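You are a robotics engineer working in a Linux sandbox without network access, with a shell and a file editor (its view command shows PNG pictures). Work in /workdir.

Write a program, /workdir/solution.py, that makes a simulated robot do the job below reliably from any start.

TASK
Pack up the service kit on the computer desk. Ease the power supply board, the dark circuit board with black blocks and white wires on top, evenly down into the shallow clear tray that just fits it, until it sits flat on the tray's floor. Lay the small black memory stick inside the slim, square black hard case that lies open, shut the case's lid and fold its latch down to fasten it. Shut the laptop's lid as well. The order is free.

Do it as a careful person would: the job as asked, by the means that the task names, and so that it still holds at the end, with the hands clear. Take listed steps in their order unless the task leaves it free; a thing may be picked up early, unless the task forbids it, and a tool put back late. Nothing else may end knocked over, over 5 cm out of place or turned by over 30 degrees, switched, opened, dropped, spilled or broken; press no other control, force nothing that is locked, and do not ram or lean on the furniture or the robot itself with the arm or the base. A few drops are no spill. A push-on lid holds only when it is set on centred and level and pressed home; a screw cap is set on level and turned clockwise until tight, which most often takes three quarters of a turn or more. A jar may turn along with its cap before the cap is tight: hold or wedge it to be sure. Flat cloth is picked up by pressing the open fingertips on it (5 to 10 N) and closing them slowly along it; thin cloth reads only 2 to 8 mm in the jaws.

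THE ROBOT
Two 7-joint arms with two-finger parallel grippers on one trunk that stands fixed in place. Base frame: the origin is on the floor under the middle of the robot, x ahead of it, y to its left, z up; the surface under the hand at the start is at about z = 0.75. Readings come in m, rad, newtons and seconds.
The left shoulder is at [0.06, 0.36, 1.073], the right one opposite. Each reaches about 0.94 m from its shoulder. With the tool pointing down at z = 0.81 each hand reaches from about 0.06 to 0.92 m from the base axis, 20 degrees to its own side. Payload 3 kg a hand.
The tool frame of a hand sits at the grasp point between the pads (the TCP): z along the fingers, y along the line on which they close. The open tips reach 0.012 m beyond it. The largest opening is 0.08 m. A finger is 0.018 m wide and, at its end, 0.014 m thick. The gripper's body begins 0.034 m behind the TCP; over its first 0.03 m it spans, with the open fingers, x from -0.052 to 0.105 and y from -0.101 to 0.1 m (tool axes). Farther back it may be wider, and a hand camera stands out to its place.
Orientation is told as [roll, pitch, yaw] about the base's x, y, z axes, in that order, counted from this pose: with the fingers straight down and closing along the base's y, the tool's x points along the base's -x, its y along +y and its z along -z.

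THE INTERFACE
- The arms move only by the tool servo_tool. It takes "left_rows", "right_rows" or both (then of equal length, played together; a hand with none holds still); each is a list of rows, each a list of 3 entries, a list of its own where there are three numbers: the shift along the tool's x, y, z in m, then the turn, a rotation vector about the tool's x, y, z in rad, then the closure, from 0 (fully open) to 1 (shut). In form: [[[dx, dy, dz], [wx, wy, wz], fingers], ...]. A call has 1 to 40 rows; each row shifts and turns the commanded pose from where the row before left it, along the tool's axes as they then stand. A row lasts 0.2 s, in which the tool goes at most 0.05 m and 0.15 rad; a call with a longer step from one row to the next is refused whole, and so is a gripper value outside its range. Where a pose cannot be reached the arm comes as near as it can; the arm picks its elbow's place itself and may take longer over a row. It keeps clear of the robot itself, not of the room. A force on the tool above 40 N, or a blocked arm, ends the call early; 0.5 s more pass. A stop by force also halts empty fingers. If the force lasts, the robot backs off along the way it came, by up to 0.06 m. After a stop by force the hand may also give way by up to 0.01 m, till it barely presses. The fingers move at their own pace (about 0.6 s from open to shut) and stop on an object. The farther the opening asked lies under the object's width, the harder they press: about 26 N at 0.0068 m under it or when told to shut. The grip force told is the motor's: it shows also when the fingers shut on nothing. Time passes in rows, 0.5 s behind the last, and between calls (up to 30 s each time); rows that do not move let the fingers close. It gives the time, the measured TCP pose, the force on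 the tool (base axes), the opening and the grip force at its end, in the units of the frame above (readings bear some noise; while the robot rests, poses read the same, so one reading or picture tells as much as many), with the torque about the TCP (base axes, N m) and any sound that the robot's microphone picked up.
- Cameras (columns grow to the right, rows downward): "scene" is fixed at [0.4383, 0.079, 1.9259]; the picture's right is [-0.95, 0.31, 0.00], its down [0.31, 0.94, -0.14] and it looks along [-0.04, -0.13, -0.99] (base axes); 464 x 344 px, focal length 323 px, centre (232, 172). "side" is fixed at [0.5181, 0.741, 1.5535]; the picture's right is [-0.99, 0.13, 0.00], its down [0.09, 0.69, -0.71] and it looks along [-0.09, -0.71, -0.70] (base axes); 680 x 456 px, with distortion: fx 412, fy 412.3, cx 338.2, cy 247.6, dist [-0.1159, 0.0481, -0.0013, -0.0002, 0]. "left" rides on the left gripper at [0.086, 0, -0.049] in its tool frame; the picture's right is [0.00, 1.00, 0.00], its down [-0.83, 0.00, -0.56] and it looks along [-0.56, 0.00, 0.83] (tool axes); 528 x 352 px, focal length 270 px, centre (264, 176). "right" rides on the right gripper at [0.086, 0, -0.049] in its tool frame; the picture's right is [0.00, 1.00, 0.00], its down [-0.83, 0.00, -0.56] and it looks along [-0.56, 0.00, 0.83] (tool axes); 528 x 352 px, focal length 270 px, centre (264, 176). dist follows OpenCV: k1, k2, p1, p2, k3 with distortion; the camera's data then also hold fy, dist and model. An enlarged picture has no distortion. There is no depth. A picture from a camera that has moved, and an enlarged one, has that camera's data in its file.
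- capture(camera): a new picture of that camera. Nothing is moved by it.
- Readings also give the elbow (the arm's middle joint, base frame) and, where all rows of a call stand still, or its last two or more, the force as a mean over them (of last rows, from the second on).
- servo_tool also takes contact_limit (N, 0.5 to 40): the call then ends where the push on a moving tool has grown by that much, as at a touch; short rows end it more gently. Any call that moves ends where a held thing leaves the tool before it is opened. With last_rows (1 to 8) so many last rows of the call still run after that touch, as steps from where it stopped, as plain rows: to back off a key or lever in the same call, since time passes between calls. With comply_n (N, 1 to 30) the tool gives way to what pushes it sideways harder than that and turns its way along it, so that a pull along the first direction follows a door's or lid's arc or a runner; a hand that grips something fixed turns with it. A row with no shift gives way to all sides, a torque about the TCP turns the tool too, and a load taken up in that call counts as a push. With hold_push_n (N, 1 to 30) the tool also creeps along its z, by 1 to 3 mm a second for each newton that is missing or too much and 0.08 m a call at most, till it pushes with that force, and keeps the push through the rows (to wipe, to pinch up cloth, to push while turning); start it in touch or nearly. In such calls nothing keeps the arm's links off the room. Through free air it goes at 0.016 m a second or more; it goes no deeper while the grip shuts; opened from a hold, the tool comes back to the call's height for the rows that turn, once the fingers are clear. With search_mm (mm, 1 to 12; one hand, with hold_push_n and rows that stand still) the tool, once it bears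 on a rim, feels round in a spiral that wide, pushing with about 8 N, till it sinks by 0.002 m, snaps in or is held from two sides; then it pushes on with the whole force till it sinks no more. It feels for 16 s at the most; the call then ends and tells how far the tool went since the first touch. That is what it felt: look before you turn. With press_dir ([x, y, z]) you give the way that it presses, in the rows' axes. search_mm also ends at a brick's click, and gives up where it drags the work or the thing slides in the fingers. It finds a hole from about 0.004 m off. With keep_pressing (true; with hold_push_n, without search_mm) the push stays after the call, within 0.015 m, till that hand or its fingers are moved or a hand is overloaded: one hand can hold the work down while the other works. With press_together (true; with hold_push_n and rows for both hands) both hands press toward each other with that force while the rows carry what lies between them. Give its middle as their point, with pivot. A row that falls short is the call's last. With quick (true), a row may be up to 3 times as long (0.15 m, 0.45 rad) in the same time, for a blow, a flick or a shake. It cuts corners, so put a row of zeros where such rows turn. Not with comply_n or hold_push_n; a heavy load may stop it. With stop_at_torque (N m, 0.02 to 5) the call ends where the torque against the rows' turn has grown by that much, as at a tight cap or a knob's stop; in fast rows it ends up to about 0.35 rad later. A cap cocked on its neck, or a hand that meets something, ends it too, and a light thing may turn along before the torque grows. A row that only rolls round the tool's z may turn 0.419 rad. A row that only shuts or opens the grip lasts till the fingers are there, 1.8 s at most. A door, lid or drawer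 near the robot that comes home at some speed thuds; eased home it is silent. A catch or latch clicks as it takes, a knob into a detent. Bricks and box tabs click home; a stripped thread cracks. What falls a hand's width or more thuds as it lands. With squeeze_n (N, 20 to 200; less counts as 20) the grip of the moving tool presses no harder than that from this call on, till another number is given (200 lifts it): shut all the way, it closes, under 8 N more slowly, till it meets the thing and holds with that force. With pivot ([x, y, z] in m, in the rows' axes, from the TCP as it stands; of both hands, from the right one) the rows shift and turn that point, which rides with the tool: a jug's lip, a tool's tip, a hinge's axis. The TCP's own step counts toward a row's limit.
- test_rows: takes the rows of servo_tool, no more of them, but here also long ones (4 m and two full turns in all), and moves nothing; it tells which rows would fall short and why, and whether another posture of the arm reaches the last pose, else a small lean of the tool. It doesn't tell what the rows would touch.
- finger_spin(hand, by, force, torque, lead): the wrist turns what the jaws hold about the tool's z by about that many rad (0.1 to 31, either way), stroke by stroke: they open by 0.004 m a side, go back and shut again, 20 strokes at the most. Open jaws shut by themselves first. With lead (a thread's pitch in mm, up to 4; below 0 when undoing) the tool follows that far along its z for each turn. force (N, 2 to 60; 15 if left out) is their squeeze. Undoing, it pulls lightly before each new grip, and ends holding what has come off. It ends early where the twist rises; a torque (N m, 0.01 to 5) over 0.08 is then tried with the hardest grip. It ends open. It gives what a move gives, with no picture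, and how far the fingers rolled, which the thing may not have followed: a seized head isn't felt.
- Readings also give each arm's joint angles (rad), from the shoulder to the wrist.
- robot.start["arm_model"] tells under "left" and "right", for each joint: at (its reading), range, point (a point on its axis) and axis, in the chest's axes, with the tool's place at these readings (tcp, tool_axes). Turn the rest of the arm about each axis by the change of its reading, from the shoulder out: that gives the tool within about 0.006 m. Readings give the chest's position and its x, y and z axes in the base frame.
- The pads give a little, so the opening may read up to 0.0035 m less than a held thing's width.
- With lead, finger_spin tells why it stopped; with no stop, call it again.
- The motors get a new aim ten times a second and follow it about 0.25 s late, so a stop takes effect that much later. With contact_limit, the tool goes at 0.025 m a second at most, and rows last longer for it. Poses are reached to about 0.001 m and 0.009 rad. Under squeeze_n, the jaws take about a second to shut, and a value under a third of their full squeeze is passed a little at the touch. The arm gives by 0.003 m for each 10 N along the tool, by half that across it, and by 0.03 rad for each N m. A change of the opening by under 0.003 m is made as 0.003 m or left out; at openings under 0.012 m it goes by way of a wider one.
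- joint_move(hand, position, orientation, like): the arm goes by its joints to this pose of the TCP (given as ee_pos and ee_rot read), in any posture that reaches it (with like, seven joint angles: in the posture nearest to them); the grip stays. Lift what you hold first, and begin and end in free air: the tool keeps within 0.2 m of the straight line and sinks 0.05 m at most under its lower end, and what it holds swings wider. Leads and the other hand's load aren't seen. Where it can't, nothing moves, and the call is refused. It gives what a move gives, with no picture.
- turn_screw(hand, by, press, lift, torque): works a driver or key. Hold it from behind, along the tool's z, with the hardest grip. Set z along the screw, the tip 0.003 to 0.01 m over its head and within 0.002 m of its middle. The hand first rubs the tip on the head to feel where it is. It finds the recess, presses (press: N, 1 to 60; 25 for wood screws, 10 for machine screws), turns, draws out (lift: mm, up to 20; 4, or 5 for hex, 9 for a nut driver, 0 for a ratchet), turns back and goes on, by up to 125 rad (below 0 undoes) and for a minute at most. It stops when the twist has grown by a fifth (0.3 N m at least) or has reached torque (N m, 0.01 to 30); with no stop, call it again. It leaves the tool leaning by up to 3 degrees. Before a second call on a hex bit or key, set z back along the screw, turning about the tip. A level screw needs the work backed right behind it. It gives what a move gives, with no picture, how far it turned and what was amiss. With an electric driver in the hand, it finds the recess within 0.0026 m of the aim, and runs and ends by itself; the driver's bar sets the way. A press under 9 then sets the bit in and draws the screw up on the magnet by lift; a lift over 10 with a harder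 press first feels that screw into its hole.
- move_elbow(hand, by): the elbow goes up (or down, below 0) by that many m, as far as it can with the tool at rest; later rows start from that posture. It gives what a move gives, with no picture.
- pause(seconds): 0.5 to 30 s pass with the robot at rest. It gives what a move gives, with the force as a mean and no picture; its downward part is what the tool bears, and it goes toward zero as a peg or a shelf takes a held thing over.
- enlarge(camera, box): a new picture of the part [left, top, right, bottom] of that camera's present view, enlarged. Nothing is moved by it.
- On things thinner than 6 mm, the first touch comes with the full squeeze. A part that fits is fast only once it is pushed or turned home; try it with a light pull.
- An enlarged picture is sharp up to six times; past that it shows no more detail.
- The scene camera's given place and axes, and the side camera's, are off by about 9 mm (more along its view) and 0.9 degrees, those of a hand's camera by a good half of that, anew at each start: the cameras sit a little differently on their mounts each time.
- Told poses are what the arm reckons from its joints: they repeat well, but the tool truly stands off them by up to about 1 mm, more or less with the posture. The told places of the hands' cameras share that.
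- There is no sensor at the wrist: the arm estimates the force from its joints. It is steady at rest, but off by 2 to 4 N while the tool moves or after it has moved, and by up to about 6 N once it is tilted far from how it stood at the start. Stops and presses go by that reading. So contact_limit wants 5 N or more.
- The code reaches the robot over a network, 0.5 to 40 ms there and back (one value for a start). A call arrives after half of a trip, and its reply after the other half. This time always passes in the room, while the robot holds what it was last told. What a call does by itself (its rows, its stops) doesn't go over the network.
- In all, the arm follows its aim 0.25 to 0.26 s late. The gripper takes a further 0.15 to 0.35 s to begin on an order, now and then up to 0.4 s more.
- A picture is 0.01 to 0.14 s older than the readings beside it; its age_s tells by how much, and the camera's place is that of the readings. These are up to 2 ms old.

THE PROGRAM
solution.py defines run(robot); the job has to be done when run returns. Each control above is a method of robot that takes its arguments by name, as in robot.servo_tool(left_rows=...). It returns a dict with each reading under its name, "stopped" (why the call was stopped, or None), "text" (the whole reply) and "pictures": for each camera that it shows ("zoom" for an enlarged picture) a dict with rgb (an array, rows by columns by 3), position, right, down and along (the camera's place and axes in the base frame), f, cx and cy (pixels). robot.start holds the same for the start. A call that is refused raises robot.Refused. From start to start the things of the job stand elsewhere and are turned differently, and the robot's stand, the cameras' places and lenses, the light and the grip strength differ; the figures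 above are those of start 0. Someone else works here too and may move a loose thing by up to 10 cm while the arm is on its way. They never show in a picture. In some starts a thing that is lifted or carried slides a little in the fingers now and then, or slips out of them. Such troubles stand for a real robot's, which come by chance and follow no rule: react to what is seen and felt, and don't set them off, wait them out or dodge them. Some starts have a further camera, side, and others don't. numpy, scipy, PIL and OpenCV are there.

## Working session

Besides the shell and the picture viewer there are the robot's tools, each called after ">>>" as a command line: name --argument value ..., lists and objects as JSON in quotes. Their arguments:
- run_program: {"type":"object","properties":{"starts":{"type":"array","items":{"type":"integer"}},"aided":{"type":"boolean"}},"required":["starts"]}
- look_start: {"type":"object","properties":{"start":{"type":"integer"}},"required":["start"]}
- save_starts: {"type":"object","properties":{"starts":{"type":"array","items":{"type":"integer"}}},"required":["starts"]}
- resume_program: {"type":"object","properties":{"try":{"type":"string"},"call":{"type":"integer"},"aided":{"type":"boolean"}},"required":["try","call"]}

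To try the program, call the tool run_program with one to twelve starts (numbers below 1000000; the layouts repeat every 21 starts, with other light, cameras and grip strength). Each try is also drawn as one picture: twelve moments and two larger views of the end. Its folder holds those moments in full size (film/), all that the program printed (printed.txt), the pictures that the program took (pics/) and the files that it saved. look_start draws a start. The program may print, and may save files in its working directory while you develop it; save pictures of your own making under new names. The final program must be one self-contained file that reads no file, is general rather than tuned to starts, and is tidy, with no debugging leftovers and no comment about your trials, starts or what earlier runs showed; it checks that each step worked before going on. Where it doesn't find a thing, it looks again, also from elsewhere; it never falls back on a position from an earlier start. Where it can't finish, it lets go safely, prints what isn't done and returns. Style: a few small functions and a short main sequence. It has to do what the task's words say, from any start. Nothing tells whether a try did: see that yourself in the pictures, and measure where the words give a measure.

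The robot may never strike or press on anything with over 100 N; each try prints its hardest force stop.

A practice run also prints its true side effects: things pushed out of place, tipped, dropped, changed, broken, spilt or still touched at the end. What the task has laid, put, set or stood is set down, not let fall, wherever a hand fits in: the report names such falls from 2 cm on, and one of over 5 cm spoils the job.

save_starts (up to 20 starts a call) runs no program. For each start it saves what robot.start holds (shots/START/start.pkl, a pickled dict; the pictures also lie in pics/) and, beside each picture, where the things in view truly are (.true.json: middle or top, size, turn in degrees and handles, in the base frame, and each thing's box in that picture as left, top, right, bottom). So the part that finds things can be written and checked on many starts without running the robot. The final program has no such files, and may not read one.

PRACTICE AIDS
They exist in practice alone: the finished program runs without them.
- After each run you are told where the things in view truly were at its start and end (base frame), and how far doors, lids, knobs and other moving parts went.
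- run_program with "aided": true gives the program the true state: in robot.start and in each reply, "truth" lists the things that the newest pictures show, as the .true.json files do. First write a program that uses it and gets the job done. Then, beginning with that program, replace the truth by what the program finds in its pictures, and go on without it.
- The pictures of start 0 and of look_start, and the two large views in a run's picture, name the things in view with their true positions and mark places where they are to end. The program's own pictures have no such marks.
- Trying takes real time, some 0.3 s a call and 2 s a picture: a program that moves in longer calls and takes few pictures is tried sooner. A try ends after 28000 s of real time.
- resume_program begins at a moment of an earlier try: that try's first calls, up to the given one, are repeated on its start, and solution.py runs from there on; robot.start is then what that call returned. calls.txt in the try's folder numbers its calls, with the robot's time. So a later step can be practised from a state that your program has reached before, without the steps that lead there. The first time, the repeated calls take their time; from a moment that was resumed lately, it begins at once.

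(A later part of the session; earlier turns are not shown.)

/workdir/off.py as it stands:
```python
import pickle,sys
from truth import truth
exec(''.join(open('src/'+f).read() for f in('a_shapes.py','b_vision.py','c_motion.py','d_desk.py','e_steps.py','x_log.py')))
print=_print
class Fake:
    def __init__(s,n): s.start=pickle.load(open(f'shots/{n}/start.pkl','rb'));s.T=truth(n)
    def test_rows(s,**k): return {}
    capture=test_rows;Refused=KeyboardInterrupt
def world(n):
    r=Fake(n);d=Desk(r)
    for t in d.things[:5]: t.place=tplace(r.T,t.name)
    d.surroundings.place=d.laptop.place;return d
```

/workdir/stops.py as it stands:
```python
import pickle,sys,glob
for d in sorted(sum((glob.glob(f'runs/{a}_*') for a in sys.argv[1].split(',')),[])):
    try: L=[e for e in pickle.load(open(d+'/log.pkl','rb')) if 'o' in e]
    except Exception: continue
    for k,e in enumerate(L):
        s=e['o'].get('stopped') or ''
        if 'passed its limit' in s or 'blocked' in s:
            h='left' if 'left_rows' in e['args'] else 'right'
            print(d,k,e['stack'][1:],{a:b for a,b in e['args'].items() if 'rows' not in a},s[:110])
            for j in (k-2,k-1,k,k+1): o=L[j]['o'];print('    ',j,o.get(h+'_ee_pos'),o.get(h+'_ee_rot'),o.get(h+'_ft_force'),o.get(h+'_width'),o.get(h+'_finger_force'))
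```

>>> run_program --starts '[211,4,317,325,328,330,332,334,322,323,324,327]' --aided true

```text
start 211: the program ran to its end; ended at 705 s after 519 calls; force stops 0; side effects: none; picture: runs/018_start211/film.png
truly, at the start (base frame, m): power supply board middle [0.42, -0.428, 0.774], turned -161.0 degrees; parts tray top [0.674, -0.29, 0.754], turned -102.0 degrees; memory stick middle [0.471, 0.342, 0.754], turned -75.0 degrees; hard tool wallet middle [0.363, -0.181, 0.761], turned 155.0 degrees; hard tool wallet lid middle [0.323, -0.266, 0.834], turned to 110.0 degrees (shut 0.0, open 110.0); hard tool wallet latch middle [0.311, -0.291, 0.905], turned to 80.0 degrees (shut 0.0, open 80.0); laptop lid middle [0.62, 0.15, 0.887], turned to 101.0 degrees (shut 0.0, open 125.0); black cable pouch middle [0.798, 0.093, 1.178], turned -90.0 degrees; black box file middle [0.815, -0.015, 1.216], turned -90.0 degrees; small speaker middle [0.81, -0.014, 1.021], turned -90.0 degrees; cream box middle [0.78, 0.11, 0.981], turned -90.0 degrees; sheet of notes middle [0.705, 0.181, 1.334], its own corners [[0.641, 0.286, 1.3], [0.641, 0.076, 1.3], [0.782, 0.076, 1.341], [0.782, 0.286, 1.341]], 92% lying open; oil bottle middle [0.74, 0.25, 1.176], turned -90.0 degrees; small glue bottle middle [0.72, 0.322, 1.156], turned -90.0 degrees; lacquer can middle [0.725, 0.032, 1.449], turned -140.0 degrees; washer tin middle [0.74, 0.29, 0.976], turned -90.0 degrees
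truly, at the end (base frame, m): power supply board middle [0.645, -0.288, 0.778], turned -101.0 degrees; parts tray top [0.645, -0.29, 0.754], turned -102.0 degrees; memory stick middle [0.361, -0.187, 0.758], turned 155.0 degrees; hard tool wallet middle [0.362, -0.184, 0.761], turned 155.0 degrees; hard tool wallet lid middle [0.361, -0.186, 0.776], turned to -0.0 degrees (shut 0.0, open 110.0); hard tool wallet latch middle [0.391, -0.122, 0.768], turned to 0.1 degrees (shut 0.0, open 80.0); laptop lid middle [0.484, 0.15, 0.775], turned to -0.0 degrees (shut 0.0, open 125.0); small glue bottle middle [0.72, 0.322, 1.156], turned -90.0 degrees; white mains lead hank middle [0.636, 0.47, 0.894], turned -90.0 degrees; oil bottle middle [0.74, 0.25, 1.176], turned -90.0 degrees; small white cap middle [0.405, 0.338, 0.757], turned -90.0 degrees; yellow ruler middle [0.395, 0.379, 0.751], turned -79.0 degrees; black mains lead hank middle [0.673, 0.47, 0.894], turned -90.0 degrees; black socket driver middle [0.459, 0.532, 0.744], turned -90.0 degrees; sheet of notes middle [0.705, 0.181, 1.334], its own corners [[0.641, 0.286, 1.3], [0.641, 0.076, 1.3], [0.782, 0.076, 1.341], [0.782, 0.286, 1.341]], 92% lying open; grey screwdriver middle [0.413, 0.576, 0.732], turned -30.0 degrees
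truly, parts that move: hard tool wallet lid turns from 0 (shut) to 110 (open) degrees: 110 at the start, -0 to 110 on the way, -0 at the end; hard tool wallet latch turns from 0 (shut) to 80 (open) degrees: 80 at the start, 0.1 to 80 on the way, 0.1 at the end; laptop lid turns from 0 (shut) to 125 (open) degrees: 101 at the start, -0 to 101 on the way, -0 at the end; laptop power button slides from 0 (shut) to 2 (open) mm: -0 at the start, -0 to 0.2 on the way, 0.2 at the end
stow_stick: the hand has no room at the stick

start 4: the program ran to its end; ended at 476 s after 356 calls; force stops 0; side effects: none; picture: runs/018_start4/film.png
truly, at the start (base frame, m): power supply board middle [0.479, -0.334, 0.774], turned 53.0 degrees; parts tray top [0.697, -0.389, 0.754], turned -110.0 degrees; memory stick middle [0.436, 0.422, 0.754], turned -85.0 degrees; hard tool wallet middle [0.437, -0.151, 0.761], turned 177.0 degrees; hard tool wallet lid middle [0.433, -0.245, 0.834], turned to 110.0 degrees (shut 0.0, open 110.0); hard tool wallet latch middle [0.431, -0.272, 0.905], turned to 80.0 degrees (shut 0.0, open 80.0); laptop lid middle [0.67, 0.15, 0.887], turned to 101.0 degrees (shut 0.0, open 125.0); sheet of notes middle [0.755, 0.181, 1.334], its own corners [[0.691, 0.286, 1.3], [0.691, 0.076, 1.3], [0.832, 0.076, 1.341], [0.832, 0.286, 1.341]], 92% lying open; black cable pouch middle [0.848, 0.093, 1.178], turned -90.0 degrees; oil bottle middle [0.79, 0.25, 1.176], turned -90.0 degrees; lacquer can middle [0.775, 0.032, 1.449], turned -140.0 degrees; black box file middle [0.865, -0.015, 1.216], turned -90.0 degrees; small glue bottle middle [0.77, 0.322, 1.156], turned -90.0 degrees; cream box middle [0.83, 0.11, 0.981], turned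 -90.0 degrees; small speaker middle [0.86, -0.014, 1.021], turned -90.0 degrees; flux remover can middle [0.871, 0.141, 1.431], turned -130.0 degrees
truly, at the end (base frame, m): power supply board middle [0.696, -0.389, 0.778], turned 70.0 degrees; parts tray top [0.697, -0.389, 0.754], turned -110.0 degrees; memory stick middle [0.436, -0.148, 0.758], turned 178.0 degrees; hard tool wallet middle [0.437, -0.155, 0.761], turned 177.0 degrees; hard tool wallet lid middle [0.437, -0.157, 0.776], turned to -0.0 degrees (shut 0.0, open 110.0); hard tool wallet latch middle [0.44, -0.086, 0.768], turned to 0.0 degrees (shut 0.0, open 80.0); laptop lid middle [0.534, 0.15, 0.775], turned to -0.0 degrees (shut 0.0, open 125.0); small glue bottle middle [0.77, 0.322, 1.156], turned -90.0 degrees; small white cap middle [0.455, 0.338, 0.757], turned -90.0 degrees; yellow ruler middle [0.445, 0.378, 0.751], turned -80.0 degrees; white mains lead hank middle [0.686, 0.47, 0.894], turned -90.0 degrees; grey screwdriver middle [0.463, 0.576, 0.732], turned -30.0 degrees
truly, parts that move: hard tool wallet lid turns from 0 (shut) to 110 (open) degrees: 110 at the start, -0 to 110 on the way, -0 at the end; hard tool wallet latch turns from 0 (shut) to 80 (open) degrees: 80 at the start, 0 to 80 on the way, 0 at the end; laptop lid turns from 0 (shut) to 125 (open) degrees: 101 at the start, -0 to 101 on the way, -0 at the end; laptop power button slides from 0 (shut) to 2 (open) mm: -0 at the start, -0 to 0.2 on the way, 0.2 at the end

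start 317: the program ran to its end; ended at 499 s after 347 calls; force stops 0; side effects: none; picture: runs/018_start317/film.png
truly, at the start (base frame, m): power supply board middle [0.512, -0.443, 0.774], turned 124.0 degrees; parts tray top [0.688, -0.528, 0.754], turned -112.0 degrees; memory stick middle [0.431, 0.376, 0.754], turned -13.0 degrees; hard tool wallet middle [0.535, -0.226, 0.761], turned 9.0 degrees; hard tool wallet lid middle [0.521, -0.133, 0.834], turned to 110.0 degrees (shut 0.0, open 110.0); hard tool wallet latch middle [0.517, -0.106, 0.905], turned to 80.0 degrees (shut 0.0, open 80.0); laptop lid middle [0.67, 0.1, 0.887], turned to 101.0 degrees (shut 0.0, open 125.0); laptop middle [0.544, 0.1, 0.761], turned -90.0 degrees
truly, at the end (base frame, m): power supply board middle [0.686, -0.526, 0.778], turned -111.0 degrees; parts tray top [0.688, -0.528, 0.754], turned -112.0 degrees; memory stick middle [0.508, -0.209, 0.758], turned -142.0 degrees; hard tool wallet middle [0.535, -0.22, 0.761], turned 8.0 degrees; hard tool wallet lid middle [0.535, -0.218, 0.776], turned to -0.0 degrees (shut 0.0, open 110.0); hard tool wallet latch middle [0.545, -0.289, 0.768], turned to 0.0 degrees (shut 0.0, open 80.0); laptop lid middle [0.535, 0.1, 0.775], turned to -0.0 degrees (shut 0.0, open 125.0); red screwdriver middle [0.416, 0.57, 0.747], turned -90.0 degrees; long red screwdriver middle [0.463, 0.57, 0.734], turned -60.0 degrees; grey screwdriver middle [0.463, 0.526, 0.732], turned -30.0 degrees; yellow ruler middle [0.445, 0.328, 0.751], turned -80.0 degrees; small glue bottle middle [0.77, 0.272, 1.156], turned -90.0 degrees; small white cap middle [0.455, 0.288, 0.757], turned -90.0 degrees; white mains lead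 hank middle [0.686, 0.42, 0.894], turned -90.0 degrees; black socket driver middle [0.51, 0.482, 0.744], turned -90.0 degrees; short black lead middle [0.458, 0.465, 0.749], turned -90.0 degrees
truly, parts that move: hard tool wallet lid turns from 0 (shut) to 110 (open) degrees: 110 at the start, -0 to 110 on the way, -0 at the end; hard tool wallet latch turns from 0 (shut) to 80 (open) degrees: 80 at the start, 0 to 80 on the way, 0 at the end; laptop lid turns from 0 (shut) to 125 (open) degrees: 101 at the start, -0 to 101 on the way, -0 at the end; laptop power button slides from 0 (shut) to 2 (open) mm: -0 at the start, -0 to 0.2 on the way, 0.2 at the end

start 325: the program ran to its end; ended at 481 s after 351 calls; force stops 0; side effects: none; picture: runs/018_start325/film.png
truly, at the start (base frame, m): power supply board middle [0.411, -0.372, 0.774], turned -140.0 degrees; parts tray top [0.681, -0.426, 0.754], turned 154.0 degrees; memory stick middle [0.371, 0.203, 0.754], turned -15.0 degrees; hard tool wallet middle [0.612, -0.167, 0.761], turned 21.0 degrees; hard tool wallet lid middle [0.578, -0.079, 0.834], turned to 110.0 degrees (shut 0.0, open 110.0); hard tool wallet latch middle [0.569, -0.054, 0.905], turned to 80.0 degrees (shut 0.0, open 80.0); laptop lid middle [0.67, 0.15, 0.887], turned to 101.0 degrees (shut 0.0, open 125.0); oil bottle middle [0.79, 0.25, 1.176], turned -90.0 degrees; sheet of notes middle [0.755, 0.181, 1.334], its own corners [[0.691, 0.286, 1.3], [0.691, 0.076, 1.3], [0.832, 0.076, 1.341], [0.832, 0.286, 1.341]], 92% lying open; small glue bottle middle [0.77, 0.322, 1.156], turned -90.0 degrees; black cable pouch middle [0.848, 0.093, 1.178], turned -90.0 degrees; washer tin middle [0.79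, 0.29, 0.976], turned -90.0 degrees; cream box middle [0.83, 0.11, 0.981], turned -90.0 degrees; laptop middle [0.544, 0.15, 0.761], turned -90.0 degrees; black box file middle [0.865, -0.015, 1.216], turned -90.0 degrees; small speaker middle [0.86, -0.014, 1.021], turned -90.0 degrees
truly, at the end (base frame, m): power supply board middle [0.68, -0.426, 0.778], turned 154.0 degrees; parts tray top [0.681, -0.426, 0.754], turned 154.0 degrees; memory stick middle [0.609, -0.159, 0.758], turned 20.0 degrees; hard tool wallet middle [0.611, -0.162, 0.761], turned 21.0 degrees; hard tool wallet lid middle [0.61, -0.16, 0.776], turned to -0.0 degrees (shut 0.0, open 110.0); hard tool wallet latch middle [0.635, -0.227, 0.768], turned to 0.0 degrees (shut 0.0, open 80.0); laptop lid middle [0.534, 0.15, 0.775], turned to -0.0 degrees (shut 0.0, open 125.0); small glue bottle middle [0.77, 0.322, 1.156], turned -90.0 degrees; small white cap middle [0.455, 0.338, 0.757], turned -90.0 degrees; yellow ruler middle [0.445, 0.378, 0.751], turned -80.0 degrees; white mains lead hank middle [0.686, 0.47, 0.894], turned -90.0 degrees
truly, parts that move: hard tool wallet lid turns from 0 (shut) to 110 (open) degrees: 110 at the start, -0 to 110 on the way, -0 at the end; hard tool wallet latch turns from 0 (shut) to 80 (open) degrees: 80 at the start, 0 to 80 on the way, 0 at the end; laptop lid turns from 0 (shut) to 125 (open) degrees: 101 at the start, -0 to 101 on the way, -0 at the end; laptop power button slides from 0 (shut) to 2 (open) mm: -0 at the start, -0 to 0.2 on the way, 0.2 at the end

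start 328: the program ran to its end; ended at 573 s after 413 calls; force stops 0; side effects: none; picture: runs/018_start328/film.png
truly, at the start (base frame, m): power supply board middle [0.446, -0.427, 0.774], turned -102.0 degrees; parts tray top [0.695, -0.3, 0.754], turned -8.0 degrees; memory stick middle [0.382, 0.303, 0.754], turned 170.0 degrees; hard tool wallet middle [0.458, -0.237, 0.761], turned -14.0 degrees; hard tool wallet lid middle [0.481, -0.146, 0.834], turned to 110.0 degrees (shut 0.0, open 110.0); hard tool wallet latch middle [0.487, -0.119, 0.905], turned to 80.0 degrees (shut 0.0, open 80.0); laptop lid middle [0.67, 0.15, 0.887], turned to 101.0 degrees (shut 0.0, open 125.0); oil bottle middle [0.79, 0.25, 1.176], turned -90.0 degrees; sheet of notes middle [0.755, 0.181, 1.334], its own corners [[0.691, 0.286, 1.3], [0.691, 0.076, 1.3], [0.832, 0.076, 1.341], [0.832, 0.286, 1.341]], 92% lying open; black cable pouch middle [0.849, 0.093, 1.178], turned -90.0 degrees; washer tin middle [0.79, 0.29, 0.976], turned -90.0 degrees; cream box middle [0.83, 0.11, 0.981], turned -90.0 degrees; black box file middle [0.865, -0.015, 1.216], turned -90.0 degrees; small speaker middle [0.86, -0.014, 1.021], turned -90.0 degrees; lacquer can middle [0.775, 0.032, 1.449], turned -140.0 degrees; laptop middle [0.544, 0.15, 0.761], turned -90.0 degrees
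truly, at the end (base frame, m): power supply board middle [0.696, -0.3, 0.778], turned -8.0 degrees; parts tray top [0.695, -0.3, 0.754], turned -8.0 degrees; memory stick middle [0.462, -0.229, 0.758], turned 166.0 degrees; hard tool wallet middle [0.46, -0.233, 0.761], turned -14.0 degrees; hard tool wallet lid middle [0.46, -0.231, 0.776], turned to -0.0 degrees (shut 0.0, open 110.0); hard tool wallet latch middle [0.443, -0.3, 0.768], turned to 0.1 degrees (shut 0.0, open 80.0); laptop lid middle [0.535, 0.15, 0.775], turned to -0.0 degrees (shut 0.0, open 125.0); small white cap middle [0.455, 0.338, 0.757], turned -90.0 degrees; yellow ruler middle [0.445, 0.378, 0.751], turned -80.0 degrees; white mains lead hank middle [0.686, 0.47, 0.894], turned -90.0 degrees
truly, parts that move: hard tool wallet lid turns from 0 (shut) to 110 (open) degrees: 110 at the start, -0 to 110 on the way, -0 at the end; hard tool wallet latch turns from 0 (shut) to 80 (open) degrees: 80 at the start, 0.1 to 80 on the way, 0.1 at the end; laptop lid turns from 0 (shut) to 125 (open) degrees: 101 at the start, -0 to 101 on the way, -0 at the end; laptop power button slides from 0 (shut) to 2 (open) mm: -0 at the start, -0 to 0.2 on the way, 0.2 at the end
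seat_board: the board is no longer where it was

start 330: the program ran to its end; ended at 593 s after 433 calls; force stops 0; side effects: none; picture: runs/018_start330/film.png
truly, at the start (base frame, m): power supply board middle [0.445, -0.411, 0.774], turned 16.0 degrees; parts tray top [0.684, -0.485, 0.754], turned -63.0 degrees; memory stick middle [0.495, 0.374, 0.754], turned 131.0 degrees; hard tool wallet middle [0.424, -0.246, 0.761], turned 7.0 degrees; hard tool wallet lid middle [0.413, -0.153, 0.834], turned to 110.0 degrees (shut 0.0, open 110.0); hard tool wallet latch middle [0.41, -0.126, 0.905], turned to 80.0 degrees (shut 0.0, open 80.0); laptop lid middle [0.67, 0.1, 0.887], turned to 101.0 degrees (shut 0.0, open 125.0); sheet of notes middle [0.755, 0.131, 1.334], its own corners [[0.691, 0.236, 1.3], [0.691, 0.026, 1.3], [0.832, 0.026, 1.341], [0.832, 0.236, 1.341]], 92% lying open; oil bottle middle [0.79, 0.2, 1.176], turned -90.0 degrees; black cable pouch middle [0.848, 0.043, 1.178], turned -90.0 degrees; small glue bottle middle [0.77, 0.272, 1.156], turned -90.0 degrees; lacquer can middle [0.775, -0.018, 1.449], turned -140.0 degrees; black box file middle [0.865, -0.065, 1.216], turned -90.0 degrees; cream box middle [0.83, 0.06, 0.981], turned -90.0 degrees; washer tin middle [0.79, 0.24, 0.976], turned -90.0 degrees; small speaker middle [0.86, -0.064, 1.021], turned -90.0 degrees
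truly, at the end (base frame, m): power supply board middle [0.682, -0.487, 0.778], turned -63.0 degrees; parts tray top [0.684, -0.485, 0.754], turned -63.0 degrees; memory stick middle [0.421, -0.247, 0.758], turned -143.0 degrees; hard tool wallet middle [0.424, -0.241, 0.761], turned 7.0 degrees; hard tool wallet lid middle [0.424, -0.239, 0.776], turned to -0.0 degrees (shut 0.0, open 110.0); hard tool wallet latch middle [0.432, -0.309, 0.768], turned to 0.0 degrees (shut 0.0, open 80.0); laptop lid middle [0.534, 0.1, 0.775], turned to -0.0 degrees (shut 0.0, open 125.0); red screwdriver middle [0.415, 0.57, 0.747], turned -90.0 degrees; long red screwdriver middle [0.462, 0.57, 0.734], turned -60.0 degrees; grey screwdriver middle [0.463, 0.526, 0.732], turned -30.0 degrees; yellow ruler middle [0.445, 0.329, 0.751], turned -80.0 degrees; small glue bottle middle [0.77, 0.272, 1.156], turned -90.0 degrees; white mains lead hank middle [0.686, 0.42, 0.894], turned -90.0 degrees; small white cap middle [0.455, 0.288, 0.757], turned -90.0 degrees; black socket driver middle [0.509, 0.482, 0.744], turned -90.0 degrees; short black lead middle [0.458, 0.465, 0.749], turned -90.0 degrees
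truly, parts that move: hard tool wallet lid turns from 0 (shut) to 110 (open) degrees: 110 at the start, -0 to 110 on the way, -0 at the end; hard tool wallet latch turns from 0 (shut) to 80 (open) degrees: 80 at the start, 0 to 80 on the way, 0 at the end; laptop lid turns from 0 (shut) to 125 (open) degrees: 101 at the start, -0 to 101 on the way, -0 at the end; laptop power button slides from 0 (shut) to 2 (open) mm: -0 at the start, -0 to 0.2 on the way, 0.2 at the end
seat_board: the board slid in the fingers

start 332: the program ran to its end; ended at 742 s after 553 calls; force stops 0; side effects: none; picture: runs/018_start332/film.png
truly, at the start (base frame, m): power supply board middle [0.551, -0.348, 0.774], turned -136.0 degrees; parts tray top [0.803, -0.471, 0.754], turned -118.0 degrees; memory stick middle [0.564, 0.44, 0.754], turned 116.0 degrees; hard tool wallet middle [0.742, -0.25, 0.761], turned 9.0 degrees; hard tool wallet lid middle [0.727, -0.158, 0.834], turned to 110.0 degrees (shut 0.0, open 110.0); hard tool wallet latch middle [0.723, -0.131, 0.905], turned to 80.0 degrees (shut 0.0, open 80.0); laptop lid middle [0.77, 0.15, 0.887], turned to 101.0 degrees (shut 0.0, open 125.0); oil bottle middle [0.89, 0.25, 1.176], turned -90.0 degrees; small glue bottle middle [0.87, 0.322, 1.156], turned -90.0 degrees; sheet of notes middle [0.855, 0.181, 1.334], its own corners [[0.791, 0.286, 1.3], [0.791, 0.076, 1.3], [0.932, 0.076, 1.341], [0.932, 0.286, 1.341]], 92% lying open; black cable pouch middle [0.949, 0.093, 1.178], turned -90.0 degrees; cream box middle [0.93, 0.11, 0.981], turned -90.0 degrees; washer tin middle [0.89, 0.29, 0.976], turned -90.0 degrees; black box file middle [0.965, -0.015, 1.216], turned -90.0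 degrees; small speaker middle [0.96, -0.014, 1.021], turned -90.0 degrees; laptop middle [0.644, 0.15, 0.761], turned -90.0 degrees
truly, at the end (base frame, m): power supply board middle [0.784, -0.469, 0.778], turned 63.0 degrees; parts tray top [0.783, -0.471, 0.754], turned -118.0 degrees; memory stick middle [0.743, -0.242, 0.758], turned 9.0 degrees; hard tool wallet middle [0.742, -0.244, 0.761], turned 9.0 degrees; hard tool wallet lid middle [0.742, -0.243, 0.776], turned to -0.0 degrees (shut 0.0, open 110.0); hard tool wallet latch middle [0.753, -0.313, 0.768], turned to 0.0 degrees (shut 0.0, open 80.0); laptop lid middle [0.635, 0.15, 0.775], turned to -0.0 degrees (shut 0.0, open 125.0)
truly, parts that move: hard tool wallet lid turns from 0 (shut) to 110 (open) degrees: 110 at the start, -0 to 110 on the way, -0 at the end; hard tool wallet latch turns from 0 (shut) to 80 (open) degrees: 80 at the start, 0 to 80 on the way, 0 at the end; laptop lid turns from 0 (shut) to 125 (open) degrees: 101 at the start, -0 to 101 on the way, -0 at the end; laptop power button slides from 0 (shut) to 2 (open) mm: -0 at the start, -0 to 0.2 on the way, 0.2 at the end
seat_board: the board is no longer where it was

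start 334: the program ran to its end; ended at 577 s after 421 calls; force stops 0; side effects: none; picture: runs/018_start334/film.png
truly, at the start (base frame, m): power supply board middle [0.691, -0.384, 0.774], turned -180.0 degrees; parts tray top [0.731, -0.201, 0.754], turned 51.0 degrees; memory stick middle [0.489, 0.365, 0.754], turned 128.0 degrees; hard tool wallet middle [0.486, -0.156, 0.761], turned 5.0 degrees; hard tool wallet lid middle [0.478, -0.063, 0.834], turned to 110.0 degrees (shut 0.0, open 110.0); hard tool wallet latch middle [0.476, -0.035, 0.905], turned to 80.0 degrees (shut 0.0, open 80.0); laptop lid middle [0.72, 0.1, 0.887], turned to 101.0 degrees (shut 0.0, open 125.0); oil bottle middle [0.84, 0.2, 1.176], turned -90.0 degrees; sheet of notes middle [0.805, 0.131, 1.334], its own corners [[0.741, 0.236, 1.3], [0.741, 0.026, 1.3], [0.882, 0.026, 1.341], [0.882, 0.236, 1.341]], 92% lying open; washer tin middle [0.84, 0.24, 0.976], turned -90.0 degrees; white mains lead hank middle [0.736, 0.42, 0.894], turned -90.0 degrees; small white cap middle [0.505, 0.288, 0.757], turned -90.0 degrees; laptop middle [0.594, 0.1, 0.761], turned -90.0 degrees; black cable pouch middle [0.898, 0.043, 1.178], turned -90.0 degrees; antistatic bag middle [0.662, 0.348, 0.797], turned -90.0 degrees; yellow ruler middle [0.495, 0.328, 0.751], turned -80.0 degrees
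truly, at the end (base frame, m): power supply board middle [0.747, -0.189, 0.778], turned 50.0 degrees; parts tray top [0.745, -0.19, 0.754], turned 50.0 degrees; memory stick middle [0.491, -0.164, 0.758], turned -145.0 degrees; hard tool wallet middle [0.486, -0.149, 0.761], turned 4.0 degrees; hard tool wallet lid middle [0.485, -0.147, 0.776], turned to -0.0 degrees (shut 0.0, open 110.0); hard tool wallet latch middle [0.491, -0.218, 0.768], turned to 0.0 degrees (shut 0.0, open 80.0); laptop lid middle [0.584, 0.1, 0.775], turned to -0.0 degrees (shut 0.0, open 125.0); red screwdriver middle [0.465, 0.57, 0.747], turned -90.0 degrees; long red screwdriver middle [0.512, 0.57, 0.734], turned -60.0 degrees; grey screwdriver middle [0.513, 0.526, 0.732], turned -30.0 degrees; yellow ruler middle [0.491, 0.333, 0.751], turned -80.0 degrees
truly, parts that move: hard tool wallet lid turns from 0 (shut) to 110 (open) degrees: 110 at the start, -0 to 110 on the way, -0 at the end; hard tool wallet latch turns from 0 (shut) to 80 (open) degrees: 80 at the start, 0 to 80 on the way, 0 at the end; laptop lid turns from 0 (shut) to 125 (open) degrees: 101 at the start, -0 to 101 on the way, -0 at the end; laptop power button slides from 0 (shut) to 2 (open) mm: -0 at the start, -0 to 0.2 on the way, 0.2 at the end
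seat_board: the board slipped out of the fingers

start 322: the program ran to its end; ended at 580 s after 429 calls; force stops 0; side effects: none; picture: runs/018_start322/film.png
truly, at the start (base frame, m): power supply board middle [0.459, -0.478, 0.774], turned -110.0 degrees; parts tray top [0.733, -0.466, 0.754], turned -123.0 degrees; memory stick middle [0.47, 0.38, 0.754], turned 149.0 degrees; hard tool wallet middle [0.73, -0.24, 0.761], turned -107.0 degrees; hard tool wallet lid middle [0.82, -0.267, 0.834], turned to 110.0 degrees (shut 0.0, open 110.0); hard tool wallet latch middle [0.846, -0.275, 0.905], turned to 80.0 degrees (shut 0.0, open 80.0); laptop lid middle [0.72, 0.1, 0.887], turned to 101.0 degrees (shut 0.0, open 125.0); oil bottle middle [0.84, 0.2, 1.176], turned -90.0 degrees; black cable pouch middle [0.898, 0.043, 1.178], turned -90.0 degrees; sheet of notes middle [0.805, 0.131, 1.334], its own corners [[0.741, 0.236, 1.3], [0.741, 0.026, 1.3], [0.882, 0.026, 1.341], [0.882, 0.236, 1.341]], 92% lying open; washer tin middle [0.84, 0.24, 0.976], turned -90.0 degrees; cream box middle [0.88, 0.06, 0.981], turned -90.0 degrees; black box file middle [0.915, -0.065, 1.216], turned -90.0 degrees; small speaker middle [0.91, -0.064, 1.021], turned -90.0 degrees; laptop middle [0.594, 0.1, 0.761], turned -90.0 degrees; lacquer can middle [0.825, -0.018, 1.449], turned -140.0 degrees
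truly, at the end (base frame, m): power supply board middle [0.733, -0.466, 0.778], turned -123.0 degrees; parts tray top [0.733, -0.466, 0.754], turned -123.0 degrees; memory stick middle [0.733, -0.24, 0.758], turned 74.0 degrees; hard tool wallet middle [0.736, -0.242, 0.761], turned -107.0 degrees; hard tool wallet lid middle [0.738, -0.243, 0.776], turned to -0.0 degrees (shut 0.0, open 110.0); hard tool wallet latch middle [0.67, -0.222, 0.768], turned to 0.0 degrees (shut 0.0, open 80.0); laptop lid middle [0.584, 0.1, 0.775], turned to -0.0 degrees (shut 0.0, open 125.0); red screwdriver middle [0.465, 0.57, 0.747], turned -90.0 degrees; long red screwdriver middle [0.512, 0.57, 0.734], turned -60.0 degrees; grey screwdriver middle [0.513, 0.526, 0.732], turned -30.0 degrees; yellow ruler middle [0.495, 0.328, 0.751], turned -80.0 degrees
truly, parts that move: hard tool wallet lid turns from 0 (shut) to 110 (open) degrees: 110 at the start, -0 to 110 on the way, -0 at the end; hard tool wallet latch turns from 0 (shut) to 80 (open) degrees: 80 at the start, 0 to 80 on the way, 0 at the end; laptop lid turns from 0 (shut) to 125 (open) degrees: 101 at the start, -0 to 101 on the way, -0 at the end; laptop power button slides from 0 (shut) to 2 (open) mm: -0 at the start, -0 to 0.2 on the way, 0.2 at the end

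start 323: the program ran to its end; ended at 583 s after 429 calls; force stops 0; side effects: none; picture: runs/018_start323/film.png
truly, at the start (base frame, m): power supply board middle [0.402, -0.19, 0.774], turned -49.0 degrees; parts tray top [0.476, -0.411, 0.754], turned 124.0 degrees; memory stick middle [0.38, 0.414, 0.754], turned -58.0 degrees; hard tool wallet middle [0.64, -0.194, 0.761], turned -4.0 degrees; hard tool wallet lid middle [0.646, -0.101, 0.834], turned to 110.0 degrees (shut 0.0, open 110.0); hard tool wallet latch middle [0.648, -0.073, 0.905], turned to 80.0 degrees (shut 0.0, open 80.0); laptop lid middle [0.62, 0.15, 0.887], turned to 101.0 degrees (shut 0.0, open 125.0); sheet of notes middle [0.705, 0.181, 1.334], its own corners [[0.641, 0.286, 1.3], [0.641, 0.076, 1.3], [0.782, 0.076, 1.341], [0.782, 0.286, 1.341]], 92% lying open; oil bottle middle [0.74, 0.25, 1.176], turned -90.0 degrees; small glue bottle middle [0.72, 0.322, 1.156], turned -90.0 degrees; black cable pouch middle [0.798, 0.093, 1.178], turned -90.0 degrees; washer tin middle [0.74, 0.29, 0.976], turned -90.0 degrees; cream box middle [0.78, 0.11, 0.981], turned -90.0 degrees; black box file middle [0.815, -0.015, 1.216], turned -90.0 degrees; flux remover can middle [0.821, 0.141, 1.431], turned -130.0 degrees; small speaker middle [0.81, -0.014, 1.021], turned -90.0 degrees
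truly, at the end (base frame, m): power supply board middle [0.474, -0.411, 0.778], turned -56.0 degrees; parts tray top [0.476, -0.411, 0.754], turned 124.0 degrees; memory stick middle [0.64, -0.185, 0.758], turned -4.0 degrees; hard tool wallet middle [0.64, -0.189, 0.761], turned -4.0 degrees; hard tool wallet lid middle [0.64, -0.187, 0.776], turned to -0.0 degrees (shut 0.0, open 110.0); hard tool wallet latch middle [0.636, -0.258, 0.768], turned to 0.1 degrees (shut 0.0, open 80.0); laptop lid middle [0.484, 0.15, 0.775], turned to -0.0 degrees (shut 0.0, open 125.0); small glue bottle middle [0.72, 0.322, 1.156], turned -90.0 degrees; white mains lead hank middle [0.636, 0.47, 0.894], turned -90.0 degrees; oil bottle middle [0.74, 0.25, 1.176], turned -90.0 degrees; small white cap middle [0.405, 0.338, 0.757], turned -90.0 degrees; yellow ruler middle [0.395, 0.379, 0.751], turned -80.0 degrees; clear parts tray middle [0.476, -0.411, 0.762], turned 124.0 degrees; black mains lead hank middle [0.673, 0.47, 0.894], turned -90.0 degrees; black socket driver middle [0.459, 0.532, 0.744], turned -90.0 degrees; grey screwdriver middle [0.413, 0.576, 0.732], turned -30.0 degrees
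truly, parts that move: hard tool wallet lid turns from 0 (shut) to 110 (open) degrees: 110 at the start, -0 to 110 on the way, -0 at the end; hard tool wallet latch turns from 0 (shut) to 80 (open) degrees: 80 at the start, 0.1 to 80 on the way, 0.1 at the end; laptop lid turns from 0 (shut) to 125 (open) degrees: 101 at the start, -0 to 101 on the way, -0 at the end; laptop power button slides from 0 (shut) to 2 (open) mm: -0 at the start, -0 to 0.2 on the way, 0.2 at the end

start 324: the program ran to its end; ended at 557 s after 426 calls; force stops 0; side effects: none; picture: runs/018_start324/film.png
truly, at the start (base frame, m): power supply board middle [0.516, -0.49, 0.774], turned -124.0 degrees; parts tray top [0.772, -0.217, 0.754], turned 156.0 degrees; memory stick middle [0.425, 0.253, 0.754], turned 3.0 degrees; hard tool wallet middle [0.519, -0.178, 0.761], turned -102.0 degrees; hard tool wallet lid middle [0.611, -0.197, 0.834], turned to 110.0 degrees (shut 0.0, open 110.0); hard tool wallet latch middle [0.637, -0.203, 0.905], turned to 80.0 degrees (shut 0.0, open 80.0); laptop lid middle [0.72, 0.15, 0.887], turned to 101.0 degrees (shut 0.0, open 125.0); oil bottle middle [0.84, 0.25, 1.176], turned -90.0 degrees; small glue bottle middle [0.82, 0.322, 1.156], turned -90.0 degrees; sheet of notes middle [0.805, 0.181, 1.334], its own corners [[0.741, 0.286, 1.3], [0.741, 0.076, 1.3], [0.882, 0.076, 1.341], [0.882, 0.286, 1.341]], 92% lying open; black cable pouch middle [0.898, 0.093, 1.178], turned -90.0 degrees; washer tin middle [0.84, 0.29, 0.976], turned -90.0 degrees; cream box middle [0.88, 0.11, 0.981], turned -90.0 degrees; laptop middle [0.594, 0.15, 0.761], turned -90.0 degrees; black box file middle [0.915, -0.015,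 1.216], turned -90.0 degrees; small speaker middle [0.91, -0.014, 1.021], turned -90.0 degrees
truly, at the end (base frame, m): power supply board middle [0.771, -0.217, 0.778], turned -24.0 degrees; parts tray top [0.772, -0.217, 0.754], turned 156.0 degrees; memory stick middle [0.519, -0.18, 0.758], turned 48.0 degrees; hard tool wallet middle [0.526, -0.179, 0.761], turned -102.0 degrees; hard tool wallet lid middle [0.528, -0.179, 0.776], turned to -0.0 degrees (shut 0.0, open 110.0); hard tool wallet latch middle [0.458, -0.164, 0.768], turned to 0.0 degrees (shut 0.0, open 80.0); laptop lid middle [0.584, 0.15, 0.775], turned to -0.0 degrees (shut 0.0, open 125.0); yellow ruler middle [0.495, 0.378, 0.751], turned -80.0 degrees
truly, parts that move: hard tool wallet lid turns from 0 (shut) to 110 (open) degrees: 110 at the start, -0 to 110 on the way, -0 at the end; hard tool wallet latch turns from 0 (shut) to 80 (open) degrees: 80 at the start, 0 to 80 on the way, 0 at the end; laptop lid turns from 0 (shut) to 125 (open) degrees: 101 at the start, -0 to 101 on the way, -0 at the end; laptop power button slides from 0 (shut) to 2 (open) mm: -0 at the start, -0 to 0.2 on the way, 0.2 at the end
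stow_stick: the stick is no longer where it was

start 327: the program ran to its end; ended at 463 s after 342 calls; force stops 0; side effects: none; picture: runs/018_start327/film.png
truly, at the start (base frame, m): power supply board middle [0.502, -0.361, 0.774], turned -117.0 degrees; parts tray top [0.704, -0.251, 0.754], turned -102.0 degrees; memory stick middle [0.409, 0.223, 0.754], turned 3.0 degrees; hard tool wallet middle [0.471, -0.162, 0.761], turned 99.0 degrees; hard tool wallet lid middle [0.379, -0.176, 0.834], turned to 110.0 degrees (shut 0.0, open 110.0); hard tool wallet latch middle [0.351, -0.181, 0.905], turned to 80.0 degrees (shut 0.0, open 80.0); laptop lid middle [0.72, 0.15, 0.887], turned to 101.0 degrees (shut 0.0, open 125.0); oil bottle middle [0.84, 0.25, 1.176], turned -90.0 degrees; small glue bottle middle [0.82, 0.322, 1.156], turned -90.0 degrees; sheet of notes middle [0.805, 0.181, 1.334], its own corners [[0.741, 0.286, 1.3], [0.741, 0.076, 1.3], [0.882, 0.076, 1.341], [0.882, 0.286, 1.341]], 92% lying open; black cable pouch middle [0.898, 0.093, 1.178], turned -90.0 degrees; washer tin middle [0.84, 0.29, 0.976], turned -90.0 degrees; cream box middle [0.88, 0.11, 0.981], turned -90.0 degrees; black box file middle [0.915, -0.015, 1.216], turned -90.0 degrees; small speaker middle [0.91, -0.014, 1.021], turned -90.0 degrees; lacquer can middle [0.825, 0.032, 1.449], turned -140.0 degrees
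truly, at the end (base frame, m): power supply board middle [0.702, -0.25, 0.778], turned -103.0 degrees; parts tray top [0.704, -0.251, 0.754], turned -103.0 degrees; memory stick middle [0.479, -0.164, 0.758], turned 69.0 degrees; hard tool wallet middle [0.465, -0.162, 0.761], turned 99.0 degrees; hard tool wallet lid middle [0.463, -0.162, 0.776], turned to -0.0 degrees (shut 0.0, open 110.0); hard tool wallet latch middle [0.533, -0.151, 0.768], turned to 0.0 degrees (shut 0.0, open 80.0); laptop lid middle [0.584, 0.15, 0.775], turned to -0.0 degrees (shut 0.0, open 125.0); small white cap middle [0.505, 0.338, 0.757], turned -90.0 degrees; yellow ruler middle [0.495, 0.378, 0.751], turned -80.0 degrees
truly, parts that move: hard tool wallet lid turns from 0 (shut) to 110 (open) degrees: 110 at the start, -0 to 110 on the way, -0 at the end; hard tool wallet latch turns from 0 (shut) to 80 (open) degrees: 80 at the start, 0 to 80 on the way, 0 at the end; laptop lid turns from 0 (shut) to 125 (open) degrees: 101 at the start, -0 to 101 on the way, -0 at the end; laptop power button slides from 0 (shut) to 2 (open) mm: -0 at the start, -0 to 0.2 on the way, 0.2 at the end
```

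```bash
cd /workdir; python3 rep.py 018; python3 stops.py 018; python3 show.py 018_start334 "" | grep -v "tour\|tuck\|look" | grep -B8 -A45 "slipped" | cut -c1-210; python3 show.py 018_start211 stow | grep -v "tour\|tuck\|look\|travel" | head -40 | cut -c1-200
```

```text
4 OK elbow 150 seat 0,-1 l6/86 s2/95 c1/90 b1/95 t1/76 cs2/96 conf 0.96 0.8
211 OK elbow 149 seat -2,-0 l5/86 s2/91 c2/84 b2/96 t2/86 cs1/88 conf 0.57 1.0
317 OK elbow 198 seat -1,-3 l3/86 s2/95 c2/84 b2/93 t2/74 cs1/95 conf 0.67 2.4
322 OK elbow 201 seat 0,-0 l7/83 s1/80 c1/90 b1/96 t2/76 cs0/88 conf 0.91 1.4
323 OK elbow 167 seat 1,2 l5/82 s1/93 c2/95 b2/94 t2/82 cs1/95 conf 0.53 2.3
324 OK elbow 133 seat 1,0 l2/86 s1/94 c1/94 b1/90 t1/88 cs1/94 conf 0.70 1.3
325 OK elbow 140 seat 1,0 l2/81 s2/92 c2/87 b3/95 t3/85 cs2/95 conf 0.97 2.4
327 OK elbow 180 seat -1,-2 l4/86 s2/87 c2/84 b3/95 t2/93 cs2/89 conf 0.74 1.4
328 OK elbow 166 seat 1,0 l6/86 s1/89 c2/94 b1/95 t1/88 cs2/95 conf 0.79 1.4
    slide 158 stick put [-1. -0. -1.  3.]
330 OK elbow 199 seat 1,-3 l4/86 s1/93 c2/88 b3/94 t2/80 cs2/95 conf 0.80 1.5
    slide 157 stick put [-0. -0. -2.  4.]
    slide 284 board pick [ -0.  -0. -15.   0.]
332 OK elbow 149 seat -2,-0 l7/86 s2/94 c2/89 b3/84 t2/84 cs2/93 conf 0.72 1.3
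334 OK elbow 188 seat 2,-1 l6/86 s2/90 c2/85 b3/95 t1/76 cs2/94 conf 0.55 1.4
252 360.0 oach/travel/move r [0.7015 -0.3834 0.8834] y-3.14 F[-0.4 -1.3 0.5] w0.0   
255 362.8 ck/approach/grip r [0.7018 -0.3833 0.8838] y-3.14 F[-0.9 -1.5 0.3] w0.0801   
256 363.9 _board/pick/move r [0.7003 -0.3836 0.8234] y3.14 F[-0.1 0.3 0.0] w0.0801   
259 368.4 /seat_board/pick r [0.7017 -0.383 0.7845] y-3.14 F[-0.1 -0.5 0.9] w0.0801   
260 370.4 _board/pick/grip r [0.7018 -0.3829 0.7846] y-3.14 F[-0.7 -0.8 0.9] w0.0697   {'board': (0.691 -0.382 0.774 -180.0 0)}
263 372.4 _board/pick/rise r [0.7019 -0.3831 0.7996] y-3.14 F[-0.3 -0.2 -1.7] w0.0697   {'board': (0.691 -0.383 0.789 -180.0 0)}
267 380.6 oach/travel/move r [0.7074 -0.3427 0.8245] y2.61 F[0.8 -0.5 -0.9] w0.0697   {'board': (0.698 -0.337 0.814 149.0 0)}
268 382.0 oach/travel/move r [0.7119 -0.3124 0.8232] y2.25 F[0.4 -0.7 -0.3] w0.0033  the held thing left the  {'board': (0.682 -0.326 0.786 128.0 7) 'tray': (0.749 -0.185 50.0)}
   >> seat_board: the board slipped out of the fingers
269 383.1 mpt/recover/grip l [0.3499 0.3797 1.1701] y-0.01 F[0.0 -0.6 0.7] w0.024   {'board': (0.683 -0.326 0.785 129.0 8) 'tray': (0.745 -0.19 50.0)}
270 384.2 mpt/recover/grip r [0.7119 -0.3124 0.8227] y2.25 F[0.4 -1.5 -0.1] w0.0033   
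271 385.9 pt/recover/touch r [0.7118 -0.3122 0.8074] y2.25 F[-0.4 -2.0 0.6] w0.0033  the force on the tool c  {'board': (0.68 -0.328 0.774 128.0 0)}
272 387.2 over/let_go/grip r [0.7118 -0.3122 0.8074] y2.25 F[-0.5 -1.9 0.4] w0.0101   
273 388.5 over/let_go/rise r [0.7119 -0.313 0.9074] y2.25 F[0.1 -0.3 -0.1] w0.0101   
320 439.6 oach/travel/move r [0.6927 -0.3385 0.8983] y2.43 F[0.1 0.0 0.3] w0.0101   
321 440.6 oach/travel/move r [0.6885 -0.3344 0.8833] y2.24 F[-0.6 -0.6 0.1] w0.0101   
324 443.6 ck/approach/grip r [0.6884 -0.3343 0.8835] y2.25 F[-0.5 -0.2 0.0] w0.0801   
325 444.7 _board/pick/move r [0.6877 -0.3345 0.8243] y2.24 F[0.1 -0.7 0.3] w0.0801   
328 449.1 /seat_board/pick r [0.6887 -0.3338 0.7836] y2.24 F[0.1 -0.4 1.1] w0.0801   
329 450.6 _board/pick/grip r [0.6888 -0.3338 0.7835] y2.24 F[0.2 -0.6 0.9] w0.0697   {'board': (0.683 -0.326 0.774 128.0 0)}
332 452.6 _board/pick/rise r [0.6887 -0.3337 0.7977] y2.24 F[0.1 -0.1 -2.6] w0.0697   {'board': (0.683 -0.326 0.789 128.0 0)}
336 458.4 oach/travel/move r [0.7105 -0.2767 0.8235] y1.67 F[-1.4 -0.6 -1.8] w0.0697   {'board': (0.709 -0.267 0.814 96.0 0)}
338 461.5 oach/travel/move r [0.7404 -0.1968 0.8227] y0.87 F[-0.6 -1.1 -1.6] w0.0697   {'board': (0.746 -0.189 0.813 50.0 0)}
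339 462.3 oach/travel/move r [0.7404 -0.1969 0.8231] y0.87 F[-0.4 -0.7 -1.7] w0.0697   {'board': (0.746 -0.189 0.814 50.0 1)}
342 464.4 t_board/put/move r [0.74 -0.1976 0.8168] y0.86 F[0.0 -0.7 -1.9] w0.0697   {'board': (0.746 -0.19 0.807 49.0 0)}
343 466.1 _board/put/touch r [0.7401 -0.1968 0.7933] y0.87 F[-1.1 -0.8 -1.6] w0.0697   {'board': (0.746 -0.189 0.784 50.0 0)}
344 468.5 _board/put/touch r [0.7408 -0.1967 0.7876] y0.87 F[-0.6 0.0 1.0] w0.0697  the force on the tool c  {'board': (0.747 -0.189 0.778 50.0 0)}
345 470.1 /put/let_go/grip r [0.7408 -0.1966 0.7877] y0.87 F[-0.5 -0.4 0.8] w0.0768   
346 471.4 /put/let_go/rise r [0.7401 -0.1974 0.8881] y0.87 F[-1.1 -1.8 0.2] w0.0768   
395 530.7 oach/travel/move r [0.4883 -0.2127 0.9241] y-0.19 F[-0.4 -0.9 1.6] w0.0768   
396 532.6 oach/travel/move r [0.4908 -0.2241 0.901] y0.56 F[-0.2 -0.3 -0.2] w0.0768   
397 534.6 oach/travel/move r [0.4931 -0.2369 0.8801] y1.32 F[0.2 -0.4 1.3] w0.0768   
398 535.7 oach/travel/move r [0.495 -0.2418 0.8694] y1.65 F[0.4 -1.0 0.5] w0.0768   
401 538.7 ch/approach/grip r [0.495 -0.2417 0.8695] y1.65 F[0.3 -1.0 0.4] w0.0   
402 540.0 asten_latch/move r [0.495 -0.2416 0.8003] y1.65 F[-0.2 -0.5 1.3] w0.0   
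403 544.5 asten_latch/move r [0.4953 -0.2421 0.7668] y1.65 F[-0.6 0.2 0.1] w0.0  heard:click {'case': (0.486 -0.149 0.761 4.0 0) 'stick': (0.491 -0.164 0.758 -145.0 0) 'let latch': 0.0}
404 545.8 asten_latch/rise r [0.4951 -0.2415 0.867] y1.65 F[0.4 0.0 0.1] w0.0   
405 547.8 park/travel/move r [0.4281 -0.3069 1.0079] y0.88 F[-0.1 -0.1 0.4] w0.0   
406 549.7 park/travel/move r [0.3591 -0.3703 1.1494] y0.11 F[0.9 -1.5 -0.2] w0.0   
407 550.5 park/travel/move r [0.3499 -0.3806 1.1705] y0.00 F[1.4 -0.5 0.0] w0.0   
409 552.5 oach/travel/move l [0.5464 0.2488 1.1059] y-0.01 F[-0.7 0.2 -1.1] w0.024   
410 554.4 oach/travel/move l [0.745 0.1187 1.0414] y0.00 F[-2.4 -0.4 -0.4] w0.024   
411 555.3 oach/travel/move l [0.7725 0.0977 1.0321] y-0.01 F[-0.5 -0.2 -1.8] w0.024   
412 556.8 op/approach/grip l [0.7723 0.0981 1.0323] y-0.01 F[-0.2 -0.2 -1.5] w0.0   
413 559.4 shut_laptop/move l [0.7719 0.0998 0.9867] y-0.01 F[-1.8 -0.3 0.3] w0.0   
414 566.9 shut_laptop/move l [0.5076 0.099 0.8096] y0.00 F[-0.2 -0.3 1.0] w0.0   {'aptop lid': 4.7}
415 568.0 ptop/meets/touch l [0.508 0.0982 0.7999] y0.00 F[-1.4 0.3 0.4] w0.0   {'aptop lid': 1.9}
416 570.2 ptop/meets/touch l [0.5079 0.0983 0.7937] y0.00 F[-1.1 -0.1 0.8] w0.0  the force on the tool c  {'aptop lid': -0.0}
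417 572.0 shut_laptop/rise l [0.5077 0.0993 0.943] y0.00 F[-0.3 0.3 -1.7] w0.0   
418 573.9 park/travel/move l [0.4155 0.2613 1.0761] y0.00 F[0.5 -0.1 -2.2] w0.0   
419 575.5 park/travel/move l [0.3499 0.3814 1.1705] y-0.00 F[-0.7 -1.6 -2.1] w0.0   
421   capture 
   fit locate case [ 0.3632 -0.1803  0.75  ] 154.6 [[245, 73], [279, 73]]
   fit locate stick [0.471  0.3427 0.75  ] -75.7 [[248, 52], [256, 52]]
   fit confirm stick [0.4713 0.343  0.75  ] -75.7 [[58, 13], [64, 13]]
132 202.0 de/approach/grip l [0.4667 0.3468 0.8708] y0.78 F[0.3 2.9 0.1] w0.0   
133 203.2 _room/slide/move l [0.4661 0.3463 0.7914] y0.78 F[-2.1 1.1 0.3] w0.0   {'stick': (0.5 0.35 0.754 -75.0 0)}
134 204.5 room/slide/touch l [0.467 0.3467 0.7769] y0.78 F[-0.1 1.6 0.8] w0.0   
135 206.6 room/slide/touch l [0.467 0.3468 0.7713] y0.78 F[-0.9 -0.5 0.4] w0.0  the force on the tool c  
136 208.5 /make_room/slide l [0.468 0.3656 0.7712] y0.77 F[-1.9 -2.2 7.5] w0.0   {'stick': (0.501 0.369 0.754 -75.0 0)}
137 209.9 _room/slide/rise l [0.4668 0.3661 0.8689] y0.77 F[0.0 -0.3 -2.0] w0.0   {'stick': (0.5 0.369 0.754 -75.0 0)}
   fit locate stick [0.5006 0.3704 0.75  ] -75.9 [[242, 52], [256, 52]]
   >> stow_stick: the hand has no room at the stick
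   fit locate case [ 0.3632 -0.1804  0.75  ] 154.6 [[258, 74], [280, 74]]
   fit locate stick [0.5005 0.3704 0.75  ] -75.9 [[239, 52], [256, 52]]
   fit confirm stick [0.5007 0.3701 0.75  ] -75.9 [[63, 13], [64, 13]]
226 326.5 de/approach/grip l [0.4905 0.3685 0.8712] y0.24 F[-1.5 1.4 0.3] w0.0   
227 327.9 _room/slide/move l [0.491 0.3697 0.7912] y0.25 F[-2.1 2.3 -0.6] w0.0   
228 329.8 room/slide/touch l [0.491 0.3697 0.7771] y0.24 F[0.0 1.6 -0.1] w0.0   
229 331.6 room/slide/touch l [0.4904 0.3694 0.7731] y0.24 F[0.3 2.3 0.4] w0.0  the force on the tool c  
230 334.1 /make_room/slide l [0.463 0.3688 0.7728] y0.25 F[1.7 2.6 10.9] w0.0   {'stick': (0.474 0.368 0.754 -75.0 0)}
231 335.6 _room/slide/rise l [0.4615 0.369 0.8689] y0.24 F[0.0 2.2 0.7] w0.0   {'stick': (0.473 0.368 0.754 -75.0 0)}
   fit locate stick [0.4729 0.3696 0.75  ] -76.2 [[243, 52], [256, 52]]
   fit confirm stick [0.4734 0.3693 0.75  ] -75.6 [[63, 13], [64, 13]]
261 371.5 ck/approach/grip l [0.4688 0.368 0.8642] y0.24 F[0.1 0.8 -0.9] w0.0319   
262 372.6 _stick/pick/move l [0.4691 0.3683 0.805] y0.24 F[0.5 3.1 1.1] w0.0319   
   fit confirm stick [0.473  0.3689 0.75  ] -75.5 [[61, 13], [64, 13]]
265 377.4 /stow_stick/pick l [0.4691 0.3684 0.7644] y0.24 F[-0.6 2.7 1.8] w0.0319  the force on the tool c  
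266 379.0 _stick/pick/grip l [0.4691 0.3684 0.7644] y0.24 F[-0.8 2.7 1.4] w0.017   {'stick': (0.473 0.37 0.755 -76.0 2)}
269 381.0 _stick/pick/rise l [0.469 0.3686 0.779] y0.25 F[0.1 1.8 -1.1] w0.017   {'stick': (0.473 0.37 0.77 -75.0 2)}
   fit confirm case [ 0.3638 -0.181   0.75  ] 154.9 [[28, 16], [49, 16]]
282 403.1 w_stick/put/move l [0.364 -0.1813 0.795] y-2.01 F[-0.7 2.9 -0.9] w0.017   {'stick': (0.363 -0.185 0.786 155.0 2)}
283 404.9 _stick/put/touch l [0.3637 -0.1803 0.7739] y-2.01 F[-0.8 1.7 0.5] w0.017   {'stick': (0.363 -0.184 0.765 155.0 2)}
284 407.3 _stick/put/touch l [0.3638 -0.1806 0.7679] y-2.01 F[-2.2 1.8 -0.9] w0.017  the force on the tool c  {'stick': (0.363 -0.184 0.759 155.0 2)}
285 408.6 /put/let_go/grip l [0.3636 -0.1803 0.7679] y-2.01 F[0.5 2.3 0.1] w0.024   {'stick': (0.362 -0.184 0.758 155.0 0)}
286 410.0 /put/let_go/rise l [0.3631 -0.1794 0.868] y-2.01 F[0.0 0.8 -1.8] w0.024   
   fit locate case [ 0.3633 -0.1804  0.75  ] 154.6 [[248, 73], [280, 73]]
```

```bash
cd /workdir && cp -r src src_018 && (time python3 offplan.py "range(100,160)" > /tmp/plan.txt 2>&1); grep -v "^[0-9]* [0-9]*s [0-9]* [lr]:stick\( | r:stick\)\?\( high stick [0-9.]*\)\?$" /tmp/plan.txt | sed 's/\[[ -]*[0-9.]* *-\?0\. *-\?0\. *\]//g' | cut -c1-260
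```

```text
Still running in the background as job /tmp/bash_jobs.1000/2d5a57928661 (pid 6216).
```

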